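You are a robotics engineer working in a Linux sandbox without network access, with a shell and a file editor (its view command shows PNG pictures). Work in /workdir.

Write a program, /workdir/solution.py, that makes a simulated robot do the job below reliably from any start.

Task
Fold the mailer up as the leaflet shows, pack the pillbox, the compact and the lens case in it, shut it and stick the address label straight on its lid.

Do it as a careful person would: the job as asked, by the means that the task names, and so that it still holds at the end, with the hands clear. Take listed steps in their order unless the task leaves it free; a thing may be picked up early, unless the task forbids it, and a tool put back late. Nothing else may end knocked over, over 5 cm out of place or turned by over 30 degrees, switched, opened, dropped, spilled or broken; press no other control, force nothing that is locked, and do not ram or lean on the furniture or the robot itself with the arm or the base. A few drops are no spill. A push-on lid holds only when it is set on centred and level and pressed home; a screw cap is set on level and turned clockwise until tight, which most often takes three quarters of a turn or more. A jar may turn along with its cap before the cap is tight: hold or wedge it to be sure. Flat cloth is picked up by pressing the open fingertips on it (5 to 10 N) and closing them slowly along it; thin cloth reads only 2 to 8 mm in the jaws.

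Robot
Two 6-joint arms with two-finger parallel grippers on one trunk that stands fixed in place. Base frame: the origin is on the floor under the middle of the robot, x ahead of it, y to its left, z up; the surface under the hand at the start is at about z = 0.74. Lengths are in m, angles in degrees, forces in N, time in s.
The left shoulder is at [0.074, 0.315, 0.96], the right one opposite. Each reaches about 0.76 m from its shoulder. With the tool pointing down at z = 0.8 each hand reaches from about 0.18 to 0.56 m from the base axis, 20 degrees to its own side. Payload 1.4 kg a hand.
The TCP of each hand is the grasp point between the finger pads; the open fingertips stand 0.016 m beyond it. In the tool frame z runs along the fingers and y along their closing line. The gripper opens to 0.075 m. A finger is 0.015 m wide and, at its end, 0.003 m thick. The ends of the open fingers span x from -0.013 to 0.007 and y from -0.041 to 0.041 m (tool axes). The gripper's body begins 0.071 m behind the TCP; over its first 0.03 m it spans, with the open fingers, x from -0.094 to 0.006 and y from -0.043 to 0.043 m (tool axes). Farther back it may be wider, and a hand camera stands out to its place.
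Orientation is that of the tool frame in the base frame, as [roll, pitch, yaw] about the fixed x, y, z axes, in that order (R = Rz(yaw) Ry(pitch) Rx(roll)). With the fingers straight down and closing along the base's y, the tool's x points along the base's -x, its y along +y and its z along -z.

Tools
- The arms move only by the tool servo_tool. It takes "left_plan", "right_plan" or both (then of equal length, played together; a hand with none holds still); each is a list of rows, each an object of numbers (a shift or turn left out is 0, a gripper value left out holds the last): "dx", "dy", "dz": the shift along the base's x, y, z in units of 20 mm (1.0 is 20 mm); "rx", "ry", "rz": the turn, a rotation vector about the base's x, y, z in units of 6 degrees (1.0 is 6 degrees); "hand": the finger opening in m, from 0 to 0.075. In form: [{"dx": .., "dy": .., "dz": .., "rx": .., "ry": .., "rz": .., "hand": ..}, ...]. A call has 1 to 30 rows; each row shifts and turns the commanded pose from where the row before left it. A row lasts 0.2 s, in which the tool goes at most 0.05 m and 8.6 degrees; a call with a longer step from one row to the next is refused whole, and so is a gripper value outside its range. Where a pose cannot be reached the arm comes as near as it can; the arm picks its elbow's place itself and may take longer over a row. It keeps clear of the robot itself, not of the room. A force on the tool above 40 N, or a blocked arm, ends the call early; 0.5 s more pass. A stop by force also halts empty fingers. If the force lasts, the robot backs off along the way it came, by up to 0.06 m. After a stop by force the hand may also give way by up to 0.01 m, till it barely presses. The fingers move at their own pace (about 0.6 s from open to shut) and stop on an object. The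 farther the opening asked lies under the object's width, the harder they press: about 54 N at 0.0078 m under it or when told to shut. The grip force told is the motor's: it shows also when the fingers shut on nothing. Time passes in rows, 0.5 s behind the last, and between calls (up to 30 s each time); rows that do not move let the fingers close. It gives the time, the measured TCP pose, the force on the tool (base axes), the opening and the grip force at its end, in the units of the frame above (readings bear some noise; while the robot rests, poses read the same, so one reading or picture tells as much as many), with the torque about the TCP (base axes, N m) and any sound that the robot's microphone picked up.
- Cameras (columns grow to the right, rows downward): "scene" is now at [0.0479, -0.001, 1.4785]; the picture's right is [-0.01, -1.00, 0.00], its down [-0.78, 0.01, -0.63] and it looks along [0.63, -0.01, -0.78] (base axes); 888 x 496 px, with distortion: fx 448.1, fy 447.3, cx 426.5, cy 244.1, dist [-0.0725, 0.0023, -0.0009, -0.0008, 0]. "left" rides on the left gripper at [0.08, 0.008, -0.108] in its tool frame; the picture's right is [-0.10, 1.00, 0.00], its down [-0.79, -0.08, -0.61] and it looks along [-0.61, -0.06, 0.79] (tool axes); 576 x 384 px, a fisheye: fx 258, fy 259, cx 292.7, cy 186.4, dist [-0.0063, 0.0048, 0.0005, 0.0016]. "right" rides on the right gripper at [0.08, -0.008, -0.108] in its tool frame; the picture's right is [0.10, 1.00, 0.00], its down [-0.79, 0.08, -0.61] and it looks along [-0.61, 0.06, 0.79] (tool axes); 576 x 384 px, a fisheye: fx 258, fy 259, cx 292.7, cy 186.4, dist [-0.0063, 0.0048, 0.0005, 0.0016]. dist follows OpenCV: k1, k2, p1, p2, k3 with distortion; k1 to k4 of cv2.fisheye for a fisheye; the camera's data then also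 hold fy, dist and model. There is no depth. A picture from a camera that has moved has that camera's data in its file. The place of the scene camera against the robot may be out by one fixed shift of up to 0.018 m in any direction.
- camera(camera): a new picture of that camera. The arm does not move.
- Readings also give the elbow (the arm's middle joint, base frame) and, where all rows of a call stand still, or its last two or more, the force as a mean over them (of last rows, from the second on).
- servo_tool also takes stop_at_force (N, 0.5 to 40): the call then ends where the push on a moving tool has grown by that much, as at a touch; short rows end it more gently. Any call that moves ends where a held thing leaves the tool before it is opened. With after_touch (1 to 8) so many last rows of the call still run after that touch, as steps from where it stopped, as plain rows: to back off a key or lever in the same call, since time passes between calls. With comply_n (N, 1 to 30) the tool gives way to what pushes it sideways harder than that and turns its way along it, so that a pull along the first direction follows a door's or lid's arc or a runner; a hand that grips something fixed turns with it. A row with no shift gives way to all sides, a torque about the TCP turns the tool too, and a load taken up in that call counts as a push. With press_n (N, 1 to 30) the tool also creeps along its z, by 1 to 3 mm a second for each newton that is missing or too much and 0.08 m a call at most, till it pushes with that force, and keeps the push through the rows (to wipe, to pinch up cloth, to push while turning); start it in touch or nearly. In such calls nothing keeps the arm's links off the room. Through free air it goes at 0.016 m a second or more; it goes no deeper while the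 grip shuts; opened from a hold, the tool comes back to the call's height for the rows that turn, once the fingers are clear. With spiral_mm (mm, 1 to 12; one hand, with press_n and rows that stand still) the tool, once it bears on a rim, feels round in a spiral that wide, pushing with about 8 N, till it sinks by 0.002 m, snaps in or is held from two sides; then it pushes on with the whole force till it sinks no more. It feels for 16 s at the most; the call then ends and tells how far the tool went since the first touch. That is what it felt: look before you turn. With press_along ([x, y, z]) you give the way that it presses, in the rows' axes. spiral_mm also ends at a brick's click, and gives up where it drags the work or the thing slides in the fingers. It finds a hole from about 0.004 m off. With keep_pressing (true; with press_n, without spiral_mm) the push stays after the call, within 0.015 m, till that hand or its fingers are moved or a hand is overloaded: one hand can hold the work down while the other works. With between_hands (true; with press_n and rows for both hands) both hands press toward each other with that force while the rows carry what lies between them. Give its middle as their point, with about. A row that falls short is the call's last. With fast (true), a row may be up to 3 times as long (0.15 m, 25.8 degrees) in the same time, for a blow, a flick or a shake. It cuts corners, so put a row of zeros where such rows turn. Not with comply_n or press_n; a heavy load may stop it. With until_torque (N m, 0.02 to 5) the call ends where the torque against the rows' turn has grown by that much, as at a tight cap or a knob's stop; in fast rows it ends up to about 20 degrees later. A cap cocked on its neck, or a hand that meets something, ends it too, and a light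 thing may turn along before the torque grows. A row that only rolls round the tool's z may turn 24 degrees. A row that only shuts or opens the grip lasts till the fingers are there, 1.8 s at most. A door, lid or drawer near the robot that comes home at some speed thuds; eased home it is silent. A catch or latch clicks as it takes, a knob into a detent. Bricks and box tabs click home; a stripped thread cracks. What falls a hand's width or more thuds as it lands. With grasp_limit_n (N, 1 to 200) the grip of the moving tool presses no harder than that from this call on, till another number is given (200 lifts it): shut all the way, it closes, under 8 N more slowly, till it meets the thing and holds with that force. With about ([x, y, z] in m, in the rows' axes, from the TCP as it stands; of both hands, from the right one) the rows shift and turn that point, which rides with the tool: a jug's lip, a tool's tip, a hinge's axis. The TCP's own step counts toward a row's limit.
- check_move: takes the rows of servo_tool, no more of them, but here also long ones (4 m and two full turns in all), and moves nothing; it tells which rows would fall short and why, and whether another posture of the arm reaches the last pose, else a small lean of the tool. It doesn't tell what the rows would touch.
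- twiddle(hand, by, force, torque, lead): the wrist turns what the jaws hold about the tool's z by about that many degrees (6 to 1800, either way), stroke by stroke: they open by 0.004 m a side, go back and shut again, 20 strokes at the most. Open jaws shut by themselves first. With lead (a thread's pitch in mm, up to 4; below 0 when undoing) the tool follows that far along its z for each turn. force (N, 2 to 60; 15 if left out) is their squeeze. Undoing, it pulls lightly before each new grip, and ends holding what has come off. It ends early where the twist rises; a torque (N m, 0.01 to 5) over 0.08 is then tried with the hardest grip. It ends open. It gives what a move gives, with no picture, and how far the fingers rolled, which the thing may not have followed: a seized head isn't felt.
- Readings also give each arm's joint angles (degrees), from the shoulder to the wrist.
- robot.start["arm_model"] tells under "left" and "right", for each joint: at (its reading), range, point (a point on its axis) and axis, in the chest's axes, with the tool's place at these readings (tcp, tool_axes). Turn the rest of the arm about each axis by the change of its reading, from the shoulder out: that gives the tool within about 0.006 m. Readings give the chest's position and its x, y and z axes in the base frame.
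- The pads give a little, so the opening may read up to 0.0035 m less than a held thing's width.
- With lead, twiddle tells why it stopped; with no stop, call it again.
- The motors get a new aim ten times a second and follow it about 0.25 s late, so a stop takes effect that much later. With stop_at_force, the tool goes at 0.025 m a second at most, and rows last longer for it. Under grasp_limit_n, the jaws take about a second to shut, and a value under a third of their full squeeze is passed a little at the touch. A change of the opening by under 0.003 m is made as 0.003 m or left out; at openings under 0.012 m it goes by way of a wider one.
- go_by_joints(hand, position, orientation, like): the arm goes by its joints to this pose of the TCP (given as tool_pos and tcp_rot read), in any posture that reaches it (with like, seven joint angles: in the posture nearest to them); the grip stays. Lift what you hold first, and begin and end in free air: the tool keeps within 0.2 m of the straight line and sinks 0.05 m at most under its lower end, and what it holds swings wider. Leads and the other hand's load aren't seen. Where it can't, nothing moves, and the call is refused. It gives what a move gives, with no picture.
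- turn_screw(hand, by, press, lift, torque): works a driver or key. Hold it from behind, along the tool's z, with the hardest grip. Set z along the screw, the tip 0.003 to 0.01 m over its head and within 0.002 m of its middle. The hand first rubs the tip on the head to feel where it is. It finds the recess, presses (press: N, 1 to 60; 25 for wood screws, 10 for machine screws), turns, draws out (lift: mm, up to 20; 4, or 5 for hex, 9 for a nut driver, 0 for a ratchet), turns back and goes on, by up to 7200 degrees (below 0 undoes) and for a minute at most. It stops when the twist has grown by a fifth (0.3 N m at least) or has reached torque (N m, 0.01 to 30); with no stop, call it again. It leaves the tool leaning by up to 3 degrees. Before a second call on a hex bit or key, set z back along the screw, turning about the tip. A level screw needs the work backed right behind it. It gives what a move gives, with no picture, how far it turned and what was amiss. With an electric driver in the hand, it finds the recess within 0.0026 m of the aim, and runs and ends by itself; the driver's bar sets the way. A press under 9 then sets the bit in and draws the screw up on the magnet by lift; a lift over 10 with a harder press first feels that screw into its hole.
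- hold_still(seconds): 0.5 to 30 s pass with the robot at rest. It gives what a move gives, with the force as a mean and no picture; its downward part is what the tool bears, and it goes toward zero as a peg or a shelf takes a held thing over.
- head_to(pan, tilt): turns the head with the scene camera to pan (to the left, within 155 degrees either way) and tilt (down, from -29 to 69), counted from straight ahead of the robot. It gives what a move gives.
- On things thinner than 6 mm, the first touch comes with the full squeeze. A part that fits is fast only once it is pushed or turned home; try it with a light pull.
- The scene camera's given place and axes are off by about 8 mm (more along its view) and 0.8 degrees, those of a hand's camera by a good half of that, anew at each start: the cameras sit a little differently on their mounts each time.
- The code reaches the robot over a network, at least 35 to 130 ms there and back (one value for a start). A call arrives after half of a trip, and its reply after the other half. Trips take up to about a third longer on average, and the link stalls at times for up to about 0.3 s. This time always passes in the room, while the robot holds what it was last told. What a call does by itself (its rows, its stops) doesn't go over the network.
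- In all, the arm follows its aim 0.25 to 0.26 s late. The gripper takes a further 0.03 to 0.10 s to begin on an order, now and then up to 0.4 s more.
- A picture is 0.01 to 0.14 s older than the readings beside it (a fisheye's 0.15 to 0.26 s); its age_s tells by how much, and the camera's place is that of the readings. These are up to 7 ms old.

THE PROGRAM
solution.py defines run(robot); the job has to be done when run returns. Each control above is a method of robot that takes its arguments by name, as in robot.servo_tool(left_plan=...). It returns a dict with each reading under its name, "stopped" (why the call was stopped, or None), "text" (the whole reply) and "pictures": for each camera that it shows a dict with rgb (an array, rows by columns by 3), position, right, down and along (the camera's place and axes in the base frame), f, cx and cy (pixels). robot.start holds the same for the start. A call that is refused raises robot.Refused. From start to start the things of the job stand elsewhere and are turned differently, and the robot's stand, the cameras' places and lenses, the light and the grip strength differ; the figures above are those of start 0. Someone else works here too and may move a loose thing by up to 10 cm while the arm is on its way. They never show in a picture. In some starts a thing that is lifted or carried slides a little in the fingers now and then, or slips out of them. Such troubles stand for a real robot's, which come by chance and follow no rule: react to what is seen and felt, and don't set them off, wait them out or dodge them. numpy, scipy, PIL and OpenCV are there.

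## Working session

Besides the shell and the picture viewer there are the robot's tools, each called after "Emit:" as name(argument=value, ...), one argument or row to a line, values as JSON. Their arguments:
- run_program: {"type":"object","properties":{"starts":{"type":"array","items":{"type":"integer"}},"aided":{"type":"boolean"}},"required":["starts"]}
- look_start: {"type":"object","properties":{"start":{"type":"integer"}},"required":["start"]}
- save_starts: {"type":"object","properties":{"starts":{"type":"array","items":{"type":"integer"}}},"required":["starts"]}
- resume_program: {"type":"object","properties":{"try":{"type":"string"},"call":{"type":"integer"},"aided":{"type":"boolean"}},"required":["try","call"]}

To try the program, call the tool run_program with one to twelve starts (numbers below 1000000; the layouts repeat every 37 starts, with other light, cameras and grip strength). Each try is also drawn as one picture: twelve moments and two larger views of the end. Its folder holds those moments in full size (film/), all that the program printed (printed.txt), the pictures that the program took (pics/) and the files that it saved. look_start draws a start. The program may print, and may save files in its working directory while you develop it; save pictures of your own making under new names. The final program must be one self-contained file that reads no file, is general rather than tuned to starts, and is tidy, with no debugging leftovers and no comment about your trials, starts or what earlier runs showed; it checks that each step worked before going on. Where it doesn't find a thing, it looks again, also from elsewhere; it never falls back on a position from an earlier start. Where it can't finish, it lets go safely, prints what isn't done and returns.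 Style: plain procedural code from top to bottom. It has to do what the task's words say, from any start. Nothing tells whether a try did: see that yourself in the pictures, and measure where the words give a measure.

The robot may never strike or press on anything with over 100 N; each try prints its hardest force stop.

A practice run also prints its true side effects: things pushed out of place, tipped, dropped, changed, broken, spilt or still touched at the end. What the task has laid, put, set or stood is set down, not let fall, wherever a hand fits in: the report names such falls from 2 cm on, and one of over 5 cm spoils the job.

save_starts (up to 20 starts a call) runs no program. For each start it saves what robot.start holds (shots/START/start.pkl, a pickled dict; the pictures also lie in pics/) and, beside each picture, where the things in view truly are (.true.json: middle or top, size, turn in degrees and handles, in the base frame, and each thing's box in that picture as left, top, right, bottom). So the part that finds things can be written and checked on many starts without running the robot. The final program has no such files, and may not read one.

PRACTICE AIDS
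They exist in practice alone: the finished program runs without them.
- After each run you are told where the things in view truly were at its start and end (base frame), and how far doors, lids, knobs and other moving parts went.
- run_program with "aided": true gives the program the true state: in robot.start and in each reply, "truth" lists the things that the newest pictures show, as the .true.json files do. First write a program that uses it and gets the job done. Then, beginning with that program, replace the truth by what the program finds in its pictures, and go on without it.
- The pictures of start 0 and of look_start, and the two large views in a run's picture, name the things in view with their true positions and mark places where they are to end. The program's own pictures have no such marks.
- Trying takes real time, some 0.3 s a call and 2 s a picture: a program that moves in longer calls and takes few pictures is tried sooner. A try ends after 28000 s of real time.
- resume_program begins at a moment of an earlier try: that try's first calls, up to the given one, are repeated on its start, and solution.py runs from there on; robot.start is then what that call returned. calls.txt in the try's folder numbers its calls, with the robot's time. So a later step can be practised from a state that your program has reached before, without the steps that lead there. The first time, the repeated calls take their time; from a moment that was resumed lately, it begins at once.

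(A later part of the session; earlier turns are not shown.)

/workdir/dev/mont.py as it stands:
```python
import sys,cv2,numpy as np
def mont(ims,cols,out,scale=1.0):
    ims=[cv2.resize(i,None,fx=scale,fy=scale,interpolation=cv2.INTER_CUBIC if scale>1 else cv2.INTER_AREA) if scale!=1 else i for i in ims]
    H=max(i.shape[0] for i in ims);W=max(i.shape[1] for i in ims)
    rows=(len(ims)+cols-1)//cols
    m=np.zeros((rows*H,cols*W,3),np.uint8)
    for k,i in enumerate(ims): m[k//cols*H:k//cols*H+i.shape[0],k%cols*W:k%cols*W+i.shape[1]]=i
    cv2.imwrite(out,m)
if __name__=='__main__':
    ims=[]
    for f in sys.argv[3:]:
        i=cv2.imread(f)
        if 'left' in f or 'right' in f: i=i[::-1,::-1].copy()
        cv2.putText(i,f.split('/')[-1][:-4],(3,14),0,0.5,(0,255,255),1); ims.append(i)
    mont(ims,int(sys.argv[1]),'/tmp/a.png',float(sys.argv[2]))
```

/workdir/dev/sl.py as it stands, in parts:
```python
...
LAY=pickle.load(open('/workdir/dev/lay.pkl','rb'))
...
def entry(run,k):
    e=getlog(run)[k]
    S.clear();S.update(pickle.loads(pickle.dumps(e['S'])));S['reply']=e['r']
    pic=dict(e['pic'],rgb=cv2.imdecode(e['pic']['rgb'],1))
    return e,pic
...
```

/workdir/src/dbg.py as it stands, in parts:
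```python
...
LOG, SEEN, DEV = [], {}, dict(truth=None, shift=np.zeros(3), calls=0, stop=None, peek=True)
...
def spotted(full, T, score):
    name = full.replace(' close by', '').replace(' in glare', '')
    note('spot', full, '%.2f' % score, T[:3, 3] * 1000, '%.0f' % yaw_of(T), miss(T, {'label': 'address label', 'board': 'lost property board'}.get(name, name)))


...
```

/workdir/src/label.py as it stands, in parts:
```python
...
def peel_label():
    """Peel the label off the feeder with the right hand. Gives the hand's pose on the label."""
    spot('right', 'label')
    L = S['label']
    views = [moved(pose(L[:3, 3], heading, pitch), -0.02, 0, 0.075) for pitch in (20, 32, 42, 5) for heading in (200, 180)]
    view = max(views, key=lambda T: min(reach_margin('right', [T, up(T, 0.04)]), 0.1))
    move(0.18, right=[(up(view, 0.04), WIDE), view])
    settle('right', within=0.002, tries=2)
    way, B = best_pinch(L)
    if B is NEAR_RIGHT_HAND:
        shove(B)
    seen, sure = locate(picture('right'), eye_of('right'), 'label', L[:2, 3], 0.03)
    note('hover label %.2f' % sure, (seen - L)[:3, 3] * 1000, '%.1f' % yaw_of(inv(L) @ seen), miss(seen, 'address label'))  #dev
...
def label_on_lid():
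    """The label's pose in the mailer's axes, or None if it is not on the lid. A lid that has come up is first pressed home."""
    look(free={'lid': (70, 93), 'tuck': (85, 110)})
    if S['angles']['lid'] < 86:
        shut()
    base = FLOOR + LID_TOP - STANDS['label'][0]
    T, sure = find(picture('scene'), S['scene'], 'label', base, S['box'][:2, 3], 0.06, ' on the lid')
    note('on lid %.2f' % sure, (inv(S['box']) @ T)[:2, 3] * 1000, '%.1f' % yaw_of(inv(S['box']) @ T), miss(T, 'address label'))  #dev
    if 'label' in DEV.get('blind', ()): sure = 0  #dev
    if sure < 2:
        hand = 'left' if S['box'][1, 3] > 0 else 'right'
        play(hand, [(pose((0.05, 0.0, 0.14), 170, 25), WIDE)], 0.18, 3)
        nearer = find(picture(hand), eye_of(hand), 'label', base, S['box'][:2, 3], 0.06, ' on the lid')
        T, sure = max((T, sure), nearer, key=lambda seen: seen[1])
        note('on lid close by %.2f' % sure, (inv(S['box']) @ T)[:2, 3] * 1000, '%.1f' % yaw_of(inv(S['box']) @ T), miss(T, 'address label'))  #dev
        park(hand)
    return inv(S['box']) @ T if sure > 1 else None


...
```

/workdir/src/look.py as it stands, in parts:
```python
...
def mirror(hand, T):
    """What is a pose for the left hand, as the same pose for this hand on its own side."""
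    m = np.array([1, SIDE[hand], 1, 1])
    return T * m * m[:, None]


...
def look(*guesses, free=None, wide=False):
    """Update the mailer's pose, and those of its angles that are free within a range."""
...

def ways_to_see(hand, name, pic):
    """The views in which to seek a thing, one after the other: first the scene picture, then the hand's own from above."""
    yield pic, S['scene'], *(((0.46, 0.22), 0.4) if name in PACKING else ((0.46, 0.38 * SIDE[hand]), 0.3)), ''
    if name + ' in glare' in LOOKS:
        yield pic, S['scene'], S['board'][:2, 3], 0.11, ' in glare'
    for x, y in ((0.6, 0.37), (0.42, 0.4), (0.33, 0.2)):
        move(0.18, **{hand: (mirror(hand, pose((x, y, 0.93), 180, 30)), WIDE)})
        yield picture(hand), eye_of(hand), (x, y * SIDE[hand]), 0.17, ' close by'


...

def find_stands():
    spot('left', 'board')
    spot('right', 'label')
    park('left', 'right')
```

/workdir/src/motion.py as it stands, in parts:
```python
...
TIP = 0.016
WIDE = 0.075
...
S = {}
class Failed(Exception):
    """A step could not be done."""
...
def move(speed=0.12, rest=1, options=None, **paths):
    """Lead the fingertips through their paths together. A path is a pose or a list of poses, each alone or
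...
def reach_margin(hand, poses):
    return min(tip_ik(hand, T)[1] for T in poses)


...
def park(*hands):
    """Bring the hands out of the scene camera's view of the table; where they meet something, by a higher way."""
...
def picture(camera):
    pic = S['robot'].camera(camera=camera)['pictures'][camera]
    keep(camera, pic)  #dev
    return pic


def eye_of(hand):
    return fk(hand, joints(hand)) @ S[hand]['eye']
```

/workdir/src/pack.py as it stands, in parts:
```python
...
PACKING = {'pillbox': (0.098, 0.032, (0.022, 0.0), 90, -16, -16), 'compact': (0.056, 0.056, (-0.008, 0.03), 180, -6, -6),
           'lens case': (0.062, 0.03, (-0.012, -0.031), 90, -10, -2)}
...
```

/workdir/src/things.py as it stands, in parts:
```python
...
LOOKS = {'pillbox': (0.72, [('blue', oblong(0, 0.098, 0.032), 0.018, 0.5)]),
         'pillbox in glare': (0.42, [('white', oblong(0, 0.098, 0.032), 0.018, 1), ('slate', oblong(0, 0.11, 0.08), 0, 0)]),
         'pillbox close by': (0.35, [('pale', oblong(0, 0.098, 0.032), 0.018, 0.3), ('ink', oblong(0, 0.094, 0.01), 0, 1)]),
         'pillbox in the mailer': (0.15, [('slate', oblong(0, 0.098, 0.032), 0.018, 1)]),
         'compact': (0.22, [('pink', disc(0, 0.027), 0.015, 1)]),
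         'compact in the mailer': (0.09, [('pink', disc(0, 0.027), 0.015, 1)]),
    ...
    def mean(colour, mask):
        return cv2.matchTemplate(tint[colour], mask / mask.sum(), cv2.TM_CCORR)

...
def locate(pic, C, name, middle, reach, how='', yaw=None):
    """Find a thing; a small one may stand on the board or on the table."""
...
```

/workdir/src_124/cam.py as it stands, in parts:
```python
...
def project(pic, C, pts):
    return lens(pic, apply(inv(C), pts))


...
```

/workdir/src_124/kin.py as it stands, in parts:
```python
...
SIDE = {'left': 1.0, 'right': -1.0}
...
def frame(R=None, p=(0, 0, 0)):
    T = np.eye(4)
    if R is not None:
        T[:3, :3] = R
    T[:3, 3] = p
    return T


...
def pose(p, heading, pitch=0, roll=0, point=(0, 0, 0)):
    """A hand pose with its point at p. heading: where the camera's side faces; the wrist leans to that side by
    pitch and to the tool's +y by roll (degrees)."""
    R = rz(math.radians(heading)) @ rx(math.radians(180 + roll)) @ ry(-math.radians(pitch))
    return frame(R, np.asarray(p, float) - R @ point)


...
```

View /tmp/a.png

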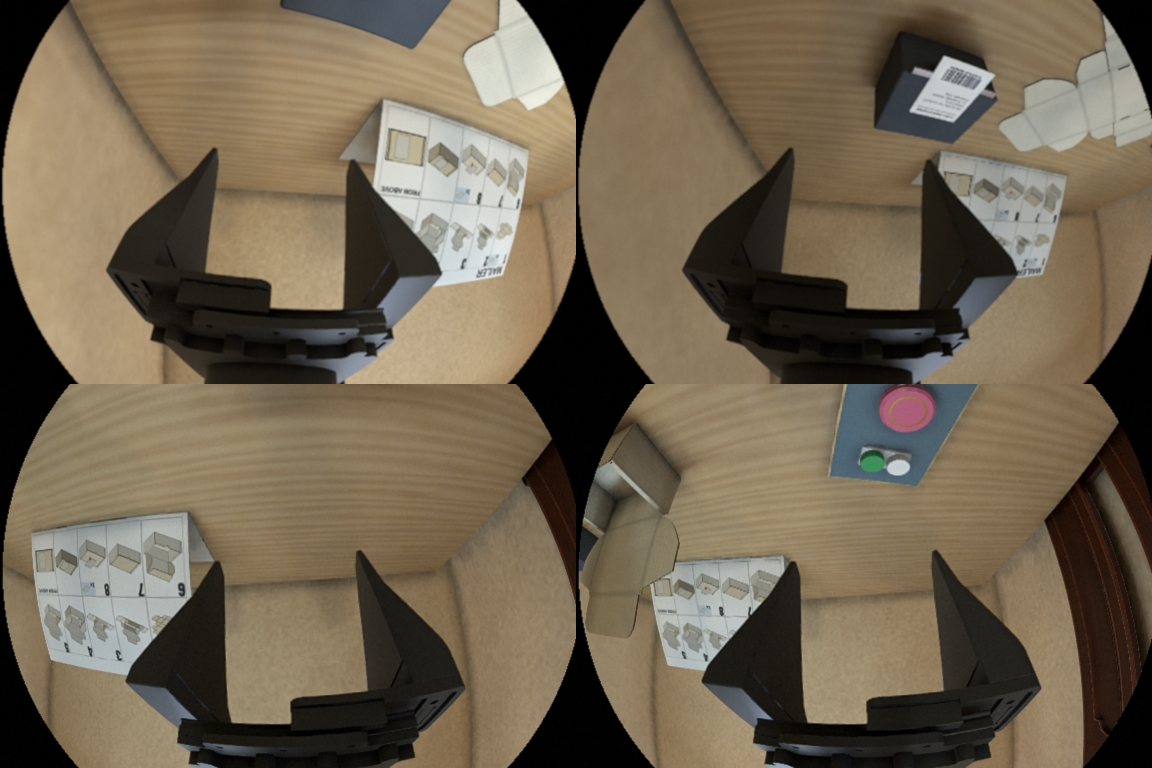

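```bash
cd /workdir && cat > /tmp/v.py <<'E'
exec(open('/workdir/dev/sl.py').read())
print(type(LAY), list(LAY)[:3] if isinstance(LAY,dict) else len(LAY))
l=LAY[0]; print(l if not isinstance(l,list) else l[:2])
E
python3 /tmp/v.py | cut -c1-1500; sed -n 1,293p src/motion.py
```

```text
<class 'dict'> [0, 1, 2]
{'mailer': {'name': 'mailer', 'centre': [0.463, 0.016, 0.741], 'size': [0.176, 0.113, 0.003], 'yaw': -89.0, 'tilt': 0, 'foot_top_z': [0.74, 0.743], 'box': [76, 198, 143, 242]}, 'pillbox': {'name': 'pillbox', 'centre': [0.403, 0.433, 0.759], 'size': [0.098, 0.032, 0.018], 'yaw': 62.0, 'tilt': 0, 'foot_top_z': [0.75, 0.768], 'box': [233, 175, 291, 210]}, 'mailer inside': {'name': 'mailer inside', 'top': [0.467, 0.016, 0.743], 'size': [0.132, 0.086], 'yaw': -89.0}, 'compact': {'name': 'compact', 'centre': [0.474, 0.395, 0.758], 'size': [0.056, 0.056, 0.017], 'yaw': 62.0, 'tilt': 0, 'foot_top_z': [0.75, 0.767], 'box': [236, 211, 265, 235]}, 'lens case': {'name': 'lens case', 'centre': [0.544, 0.357, 0.758], 'size': [0.062, 0.03, 0.017], 'yaw': 62.0, 'tilt': 0, 'foot_top_z': [0.75, 0.767], 'box': [230, 238, 256, 257]}, 'address label': {'name': 'address label', 'centre': [0.436, -0.342, 0.815], 'size': [0.06, 0.09, 0.0], 'yaw': -82.0, 'tilt': 0, 'foot_top_z': [0.814, 0.816], 'box': [12, 218, 36, 244]}, 'label feeder': {'name': 'label feeder', 'centre': [0.474, -0.336, 0.777], 'size': [0.12, 0.118, 0.075], 'yaw': -82.0, 'tilt': 0, 'foot_top_z': [0.74, 0.815], 'box': [14, 207, 64, 261]}, 'mailer right inner wall': {'name': 'mailer right inner wall', 'centre': [0.466, -0.173, 0.741], 'handles': [[0.466, -0.197, 0.741]], 'moves': 'turns', 'axis': [-1.0, -0.01, 0.0], 'pivot': [0.465, -0.142, 0.741], 'now': 0.0, 'shut_open': [90.0, 0.0], 'box': [54, 206, 83, 237]}, 'mailer right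 wall to


# The joints are springs behind dry friction: how stiff they are, and how far they trail their aim
# when they go down and when they go up.
STIFF = np.array([80.0, 80.0, 80.0, 10.0, 10.0, 10.0])
TRAIL = np.radians([[-0.38, -2.1, -1.1, -1.35, -0.95, -0.72], [0.38, 1.5, 0.75, 1.1, 0.9, 0.72]])
PLAY = np.radians([0.25, 0.05, 0.0, 0.1, 0.2, 0.08])
MOST_BIAS = np.radians([1.2, 1.5, 1.2, 5, 5, 3])
TIP = 0.016
WIDE = 0.075
NO_PUSH = np.zeros(6)

S = {}


class Failed(Exception):
    """A step could not be done."""


def begin(robot):
    S.clear()
    S.update(robot=robot, reply=robot.start, heard=0, astray=set(), fallen=set())
    if robot.start['t'] > 1: return  #dev
    for hand in SIDE:
        T = read_pose(robot.start, hand)
        mount = inv(T) @ cam_pose(robot.start['pictures'][hand])
        S[hand] = dict(aim=T, want=ik(hand, T)[0], way=np.zeros(6), push=NO_PUSH, trail=TRAIL.copy(),
                       grip=min(robot.start[hand + '_gripper_width'], WIDE), offset=np.zeros(6), play=PLAY.copy(),
                       bias=np.zeros(6), mount=mount, eye=mount)


def jacobian(hand, q):
    L = links(hand, q)
    axes = [T[:3, a] for T, a in zip(L, (2, 1, 1, 1, 0, 2))]
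    return np.array([np.r_[np.cross(a, L[-1][:3, 3] - T[:3, 3]), a] for a, T in zip(axes, L)]).T


def motor_angles(hand):
    return ik(hand, read_pose(S['reply'], hand))[0]


def joints(hand):
    """The true joint angles, as far as they are known."""
    H = S[hand]
    return motor_angles(hand) + H['offset'] - H['play'] * H['way']


def to_tip(T):
    return T @ frame(None, (0, 0, TIP))


def tip_ik(hand, T):
    return ik(hand, T @ frame(None, (0, 0, -TIP)))


def where(hand):
    """Pose of the point between the fingertips."""
    return to_tip(fk(hand, joints(hand)))


def angles_for(hand, T):
    """Joint angles for a fingertip pose; where that is only just within reach or not quite, the hand leans a little."""
    def leant(turn):
        return frame(rotmat(turn) @ T[:3, :3], T[:3, 3])

    for _ in range(30):
        q, margin = tip_ik(hand, T)
        if margin > 0.04:
            return q
        T = leant(0.008 * unit([tip_ik(hand, leant(axis))[1] - margin + 1e-9 for axis in 0.002 * np.eye(3)]))
    if margin < -0.02:
        note('REACH', hand, np.degrees(q), T[:3, 3] * 1000)  #dev
        raise Failed('a place is out of the %s hand\'s reach' % hand)
    return q


def wanted(hand):
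    return to_tip(fk(hand, S[hand]['want']))


def wrench(push):
    """A force, or a force and a torque, as six numbers."""
    return np.r_[push, 0, 0, 0][:6]


def send(rows, again=True, **options):
    """rows: hand -> list of (joint angles, opening, push). The aim leads by the friction and the push."""
    aims = {}
    for hand, path in rows.items():
        H = S[hand]
        aims[hand] = [(H['aim'], H['grip'])]
        for q, grip, push in path:
            H['way'] = np.clip(H['way'] + (q - H['want']) / np.radians(0.06), -1, 1)
            lead = H['trail'].mean(0) + H['way'] * (np.diff(H['trail'], axis=0)[0] / 2 + H['play'])
            lead = lead + jacobian(hand, q).T @ push / STIFF + H['bias'] - H['offset']
            H['aim'] = fk(hand, np.clip(q + lead, Q_LOW + 0.005, Q_HIGH - 0.005))
            H['want'], H['grip'], H['push'] = q, grip, push
            aims[hand].append((H['aim'], grip))
        clearance(hand, path)  #dev
    done, now = 0, {hand: a.pop(0)[0] for hand, a in aims.items()}
    while done < len(path):
        plans, owner = {hand + '_plan': [] for hand in rows}, []
        for k in range(done, len(path)):
            steps = {hand: row_between(now[hand], a[k][0]) for hand, a in aims.items()}
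            size = np.array([list(row.values()) for row in steps.values()])
            parts = int(max(np.linalg.norm(size[:, :3], axis=1).max() / 2.4,
                            np.linalg.norm(size[:, 3:], axis=1).max() / 1.38)) + 1
            if owner and len(owner) + parts > 30:
                break
            owner += [k] * parts
            for hand, row in steps.items():
                opening = float(np.clip(aims[hand][k][1], 0, WIDE))
                plans[hand + '_plan'] += [dict({n: v / parts for n, v in row.items()}, hand=opening)] * parts
                now[hand] = aims[hand][k][0]
        reply = S['reply'] = S['robot'].servo_tool(**plans, **options)
        said(reply)  #dev
        S['heard'] += 'click' in reply['text']
        if 'out of reach' in reply['text']:
            S['astray'] |= set(rows)
            shortfalls = re.findall(r'short by ([\d.]+) m', reply['text'])
            if 'would meet' in reply['text'] or any(float(m) > 0.002 for m in shortfalls):
                for hand in rows:
                    S[hand]['aim'] = read_pose(reply, hand)
                raise Failed('an arm could not get where it had to')
            # A hand that falls short only in its turn goes on from the turn that it has.
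            for hand in rows:
                if hand + ' hand out of reach' in reply['text']:
                    now[hand] = frame(read_pose(reply, hand)[:3, :3], now[hand][:3, 3])
        done = owner[-1] + 1
        if reply['stopped']:
            # A stop sets the aims of both hands back to where they are.
            for hand in SIDE:
                S[hand]['aim'] = now[hand] = read_pose(reply, hand)
            row = re.search(r'row (\d+)', reply['stopped'])
            go_on = 'held thing' in reply['stopped'] and row
            if not go_on:
                for hand in rows:
                    S[hand].update(way=np.zeros(6), push=NO_PUSH, bias=np.zeros(6))
                    S[hand]['want'] = joints(hand)
            for hand in SIDE:
                if hand not in rows and again:
                    send({hand: [(S[hand]['want'], S[hand]['grip'], S[hand]['push'])] * 2}, again=False)
            if not go_on:
                return False
            done = owner[int(row.group(1)) - 1]
    for hand in rows:
        S[hand]['aim'] = now[hand]
    return True


def move(speed=0.12, rest=1, options=None, **paths):
    """Lead the fingertips through their paths together. A path is a pose or a list of poses, each alone or
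    as (pose, opening, push), where None keeps what was; paths of several poses keep step with each other."""
    count = max(len(p) if isinstance(p, list) else 1 for p in paths.values())
    keys = {}
    for hand, path in paths.items():
        H = S[hand]
        keys[hand] = [(wanted(hand), H['grip'], H['push'])]
        for key in path if isinstance(path, list) else [path]:
            key = (key + (None,) * 2)[:3] if isinstance(key, tuple) else (key, None, None)
            keys[hand].append(tuple(old if new is None else new for old, new in zip(keys[hand][-1], key)))
        keys[hand] += [keys[hand][-1]] * (count + 1 - len(keys[hand]))
    rows = {hand: [] for hand in paths}
    for k in range(count):
        n = 1
        for key in keys.values():
            A, B = key[k][0], key[k + 1][0]
            way = max(np.linalg.norm(B[:3, 3] - A[:3, 3]), 0.2 * np.linalg.norm(rotvec(B[:3, :3] @ A[:3, :3].T)))
            n = max(n, math.ceil(way / (0.2 * speed) - 0.01))
        for hand, key in keys.items():
            (A, g0, f0), (B, g1, f1) = key[k], key[k + 1]
            for i in range(1, n + 1):
                s = i / n
                rows[hand].append((angles_for(hand, blend(A, B, s)), g0 + (g1 - g0) * s, wrench(f0) * (1 - s) + wrench(f1) * s))
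    for path in rows.values():
        path += [path[-1]] * rest
    return send(rows, **(options or {}))


def settle(*hands, within=0.001, tries=4):
    """In free air: learn the friction from what is missing, and close the gap."""
    for _ in range(tries):
        rows = {}
        for hand in hands:
            H = S[hand]
            gap = H['want'] - joints(hand)
            miss = jacobian(hand, H['want']) @ gap
            if np.linalg.norm(miss[:3]) < within and np.linalg.norm(miss[3:]) < 10 * within:
                continue
            for j in np.nonzero(np.abs(gap) > np.radians(0.05))[0]:
                if abs(H['way'][j]) > 0.9:
                    k = int(H['way'][j] > 0)
                    H['trail'][k, j] = np.clip(H['trail'][k, j] + 0.75 * gap[j], TRAIL[k, j] - 0.017, TRAIL[k, j] + 0.017)
                if gap[j] * H['way'][j] > 0 or abs(gap[j]) > np.radians(0.15):
                    H['way'][j] = np.sign(gap[j])
            rows[hand] = [(H['want'], H['grip'], H['push'])] * 2
        if not rows:
            return
        send(rows)


def make_up(hand, gain=0.7):
    """Under load: add what the joints fell short by to their lead. Gives how far the fingertips are off."""
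    H = S[hand]
    gap = H['want'] - joints(hand)
    H['bias'] = np.clip(H['bias'] + gain * gap, -MOST_BIAS, MOST_BIAS)
    return np.linalg.norm(where(hand)[:3, 3] - wanted(hand)[:3, 3])


def unload(hand):
    S[hand].update(bias=np.zeros(6), push=NO_PUSH)


def stay(hand, rows=3, grip=None, **options):
    """Keep the hand where it is for some rows, with another opening if one is given."""
    H = S[hand]
    send({hand: [(H['want'], H['grip'] if grip is None else grip, H['push'])] * rows}, **options)


def relax(hand, grip):
    """Take all load off the hand where it has got to, then open it."""
    unload(hand)
    S[hand].update(way=np.zeros(6))
    S[hand].update(want=joints(hand))
    stay(hand)
    stay(hand, 3, grip, grasp_limit_n=200)


def wait(seconds):
    S['reply'] = S['robot'].hold_still(seconds=seconds)


def width(hand):
    return S['reply'][hand + '_gripper_width']


def squeeze(hand):
    """Shut the jaws hard, and wait until they press."""
    for _ in range(5):
        if S['reply'][hand + '_grip_force'] < 25 or S[hand]['grip'] > 0:
            stay(hand, 3, 0.0, grasp_limit_n=200)


def clamp(hand, what):
    """Shut the jaws, and see that they hold a layer of card."""
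    squeeze(hand)
    note('clamped', what, width(hand), S['reply'][hand + '_grip_force'])  #dev
    if not 0.0008 < width(hand) < 0.006:
        raise Failed(what + ' was missed')


def reach_margin(hand, poses):
    return min(tip_ik(hand, T)[1] for T in poses)


def passable(hand, poses):
    """Whether the arm can go through the poses without meeting the robot."""
    H = S[hand]
    aims = [H['aim']] + [fk(hand, tip_ik(hand, T)[0] + H['trail'].mean(0) - H['offset']) for T in poses]
    text = S['robot'].check_move(**{hand + '_plan': [row_between(A, B) for A, B in zip(aims, aims[1:])]})['text']
    note('CHECK', text[:400].replace('\n', ' / '))  #dev
    return 'short by' not in text


def aim_at(hand, T):
    """In free air: go to a pose by the joints, whatever the arm was told before."""
    H, q = S[hand], tip_ik(hand, T)[0]
    aim = fk(hand, q + H['trail'].mean(0) - H['offset'])
    S['reply'] = S['robot'].go_by_joints(hand=hand, position=aim[:3, 3].tolist(),
                                         orientation=Rot.from_matrix(aim[:3, :3]).as_euler('xyz', degrees=True).tolist())
    H.update(aim=aim, want=q, way=np.zeros(6))
    S['astray'].discard(hand)


def park(*hands):
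    """Bring the hands out of the scene camera's view of the table; where they meet something, by a higher way."""
    for hand in hands:
        unload(hand)
    places = {hand: pose((0.3, 0.4 * SIDE[hand], 1.03), 180, 25) for hand in hands}
    if not move(0.2, **places) and not move(**{hand: [up(wanted(hand), 0.06), places[hand]] for hand in hands}):
        raise Failed('a hand met something on its way back')
    for hand in S['astray'] & set(hands):
        aim_at(hand, wanted(hand))


def picture(camera):
    pic = S['robot'].camera(camera=camera)['pictures'][camera]
    keep(camera, pic)  #dev
    return pic


def eye_of(hand):
    return fk(hand, joints(hand)) @ S[hand]['eye']
```

```bash
cd /workdir && cat > /tmp/v.py <<'E'
exec(open('/workdir/dev/sl.py').read())
for n in ('pillbox','compact','lens case','lost property board','address label'):
    P=np.array([l[n]['centre'][:2] for l in LAY.values() if n in l])*1000
    print(n,len(P),P.min(0),P.max(0),P.mean(0))
    if n in('lost property board','address label'): print(P.astype(int).tolist())
e,pic=entry('132_start1210',54)
for z,p in ((0.98,15),(1.0,15),(1.03,10),(1.03,15),(1.0,10),(1.0,5)):
  print(z,p)
  for x,y in ((0.46,0.37),(0.42,0.37),(0.3,0.4),(0.27,0.4),(0.22,0.2),(0.25,0.17)):
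    T=pose((x,y,z),180,p)
    C=T@frame(None,(0,0,-TIP))@S['left']['eye']
    xs=np.arange(0.1,0.9,0.005); uv=project(pic,C,np.c_[xs,xs*0+y,xs*0+0.76])
    ok=(uv[:,1]>3)&(uv[:,1]<160)
    print('   ',x,y,'%.2f'%reach_margin('left',[T]),'sees %.2f %.2f'%(xs[ok].min(),xs[ok].max()))
E
python3 /tmp/v.py | cut -c1-1500
```

```text
pillbox 37 [363. 158.] [680. 541.] [530.2 353.9]
compact 36 [379. 219.] [638. 467.] [527.8 350.6]
lens case 37 [301. 152.] [701. 512.] [531.2 346.3]
lost property board 18 [374. 252.] [579. 469.] [497.1 377.6]
[[478, 392], [481, 252], [436, 459], [579, 405], [494, 378], [485, 444], [564, 369], [451, 306], [540, 291], [520, 399], [528, 264], [452, 446], [374, 382], [466, 452], [544, 317], [526, 469], [564, 353], [465, 418]]
address label 37 [ 337. -521.] [ 558. -284.] [ 436.3 -390.4]
[[436, -342], [466, -494], [476, -362], [429, -335], [470, -498], [376, -458], [539, -284], [465, -418], [535, -304], [395, -475], [423, -521], [546, -360], [471, -375], [503, -288], [403, -327], [457, -383], [384, -437], [494, -390], [475, -373], [367, -476], [385, -491], [342, -439], [343, -358], [348, -372], [337, -492], [413, -452], [488, -301], [558, -338], [357, -364], [401, -331], [429, -353], [428, -319], [440, -454], [438, -310], [444, -398], [450, -366], [431, -405]]
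0.98 15
    0.46 0.37 0.30 sees 0.42 0.68
    0.42 0.37 0.36 sees 0.38 0.64
    0.3 0.4 0.38 sees 0.26 0.52
    0.27 0.4 0.35 sees 0.23 0.49
    0.22 0.2 0.28 sees 0.18 0.44
    0.25 0.17 0.33 sees 0.21 0.47
1.0 15
    0.46 0.37 0.21 sees 0.42 0.70
    0.42 0.37 0.28 sees 0.38 0.66
    0.3 0.4 0.30 sees 0.26 0.54
    0.27 0.4 0.28 sees 0.23 0.51
    0.22 0.2 0.21 sees 0.18 0.46
    0.25 0.17 0.25 sees 0.21 0.49
1.03 10
    0.46 0.37 -0.14 sees 0.41 0.69
    0.42 0.37 0.01 sees 0.37 0.65
    0.3 0.4 0.10 sees 0.25 0.53
    0.27 0.4 0.09 sees 0.22 0.50
    0.22 0.2 0.05 sees 0.17 0.45
    0.25 0.17 0.08 sees 0.20 0.48
1.03 15
    0.46 0.37 0.06 sees 0.43 0.73
    0.42 0.37 0.15 sees 0.39 0.69
    0.3 0.4 0.18 sees 0.27 0.57
    0.27 0.4 0.16 sees 0.24 0.54
    0.22 0.2 0.10 sees 0.19 0.49
    0.25 0.17 0.14 sees 0.22 0.52
1.0 10
    0.46 0.37 0.06 sees 0.40 0.66
    0.42 0.37 0.15 sees 0.36 0.62
    0.3 0.4 0.22 sees 0.24 0.50
    0.27 0.4 0.21 sees 0.21 0.47
    0.22 0.2 0.16 sees 0.16 0.42
    0.25 0.17 0.20 sees 0.19 0.45
1.0 5
    0.46 0.37 -0.13 sees 0.38 0.63
    0.42 0.37 0.02 sees 0.34 0.59
    0.3 0.4 0.15 sees 0.22 0.47
    0.27 0.4 0.14 sees 0.19 0.44
    0.22 0.2 0.11 sees 0.14 0.39
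    0.25 0.17 0.14 sees 0.17 0.42
```

```bash
cd /workdir && python3 - <<'E'
import re
s=open('src/look.py').read()
a=s.index('def ways_to_see'); b=s.index('def find_stands')
s=s[:a]+'''def views_from_above(hand):
    """Pictures of its side of the table from the hand, each with the camera's pose and the middle of what it shows."""
    views = []
    for x, y in ((0.58, 0.35), (0.47, 0.42), (0.39, 0.25)):
        move(0.18, 2, **{hand: (mirror(hand, pose((x - 0.14, y, 1.03), 180, 18)), WIDE)})
        views.append((picture(hand), eye_of(hand), (x, y * SIDE[hand])))
    park(hand)
    return views


def sightings(hand, name, scene):
    """Where a thing seems to be and how sure that is: by the scene picture, then by the best of the hand's own."""
    def seek(pic, C, middle, reach, how=''):
        T, sure = locate(pic, C, name, middle, reach, how)
        if name in DEV.get('blind', ()) and how != ' close by': sure = 0  #dev
        spotted(name + how, T, sure)  #dev
        return T, sure * (np.abs(T[:2, 3] - middle).max() < reach - 0.01)

    yield seek(scene, S['scene'], *(((0.46, 0.22), 0.4) if name in PACKING else ((0.46, 0.38 * SIDE[hand]), 0.3)))
    if name + ' in glare' in LOOKS:
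        yield seek(scene, S['scene'], S['board'][:2, 3], 0.11, ' in glare')
    yield max((seek(*view, 0.22, ' close by') for view in views_from_above(hand)), key=lambda seen: seen[1])


def spot(hand, *names):
    """Find things on the hand's side of the table."""
    scene = picture('scene')
    for name in names:
        T = next((T for T, sure in sightings(hand, name, scene) if sure > 1), None)
        if T is None:
            raise Failed('the %s is not to be seen' % name)
        S[name] = T


'''+s[b:]
s=s.replace("""    spot('right', 'label')
    park""","""    spot('right', 'label')
    if DEV.get('blind'): spot('left', *PACKING)  #dev
    park""")
open('src/look.py','w').write(s)
s=open('src/label.py').read()
s=s.replace("pose((0.05, 0.0, 0.14), 170, 25), WIDE)], 0.18, 3)","pose((-0.02, 0.0, 0.17), 170, 15), WIDE)], 0.18, 3)")
open('src/label.py','w').write(s)
E
cat dev/build.py; python3 dev/build.py "DEV['stop']='laying the blank square'" "DEV['some']=1" && grep -n "def play" -A22 src/erect.py
```

```text
import sys,re,py_compile
ORDER=['kin','cam','model','tips','motion','flat','card','things','look','erect','pack','shut','label','main']
text=''.join(open(f'/workdir/src/{f}.py').read() for f in ORDER)
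if 'final' in sys.argv:
    text=open('/workdir/src/head.py').read()+''.join(l for l in text.splitlines(True) if not l.rstrip().endswith('#dev'))
    for a,b in (("    pic = S['robot'].camera(camera=camera)['pictures'][camera]\n    return pic\n","    return S['robot'].camera(camera=camera)['pictures'][camera]\n"),
                ("    best = max(fits, key=lambda fit: fit[2])\n    return best\n","    return max(fits, key=lambda fit: fit[2])\n"),
                ("except (Failed, S['robot'].Refused) as trouble:","except (Failed, S['robot'].Refused):")):
        assert text.count(a)==1,a
        text=text.replace(a,b)
else:
    text+=open('/workdir/src/dbg.py').read()
    for a in sys.argv[1:]:
        text+='\n'+a+'\n'
open('/workdir/solution.py','w').write(text)
py_compile.compile('/workdir/solution.py',doraise=True)
print(len(text.splitlines()),'lines')
2380 lines
23:def play(hand, keys, speed=0.06, rest=1, **options):
24-    """Lead the hand through keys in the mailer's axes."""
25-    move(speed, rest, options, **{hand: [in_base(hand, key, S['box']) for key in keys]})
26-
27-
28-def strain(hand, keys, speed=0.06, gain=0.7):
29-    """Play keys under load, a call each, making up for what the hand falls short by."""
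30-    for key in keys:
31-        play(hand, [key], speed)
32-        make_up(hand, gain)
33-
34-
35-def approach(hand, keys):
36-    play(hand, keys, 0.15)
37-    settle(hand)
38-
39-
40-def local(hand):
41-    return mirror(hand, inv(S['box']) @ where(hand))
42-
43-
44-def panel(name, **angles):
45-    """Frame of a panel, of the left one where there are two, at these angles."""
```

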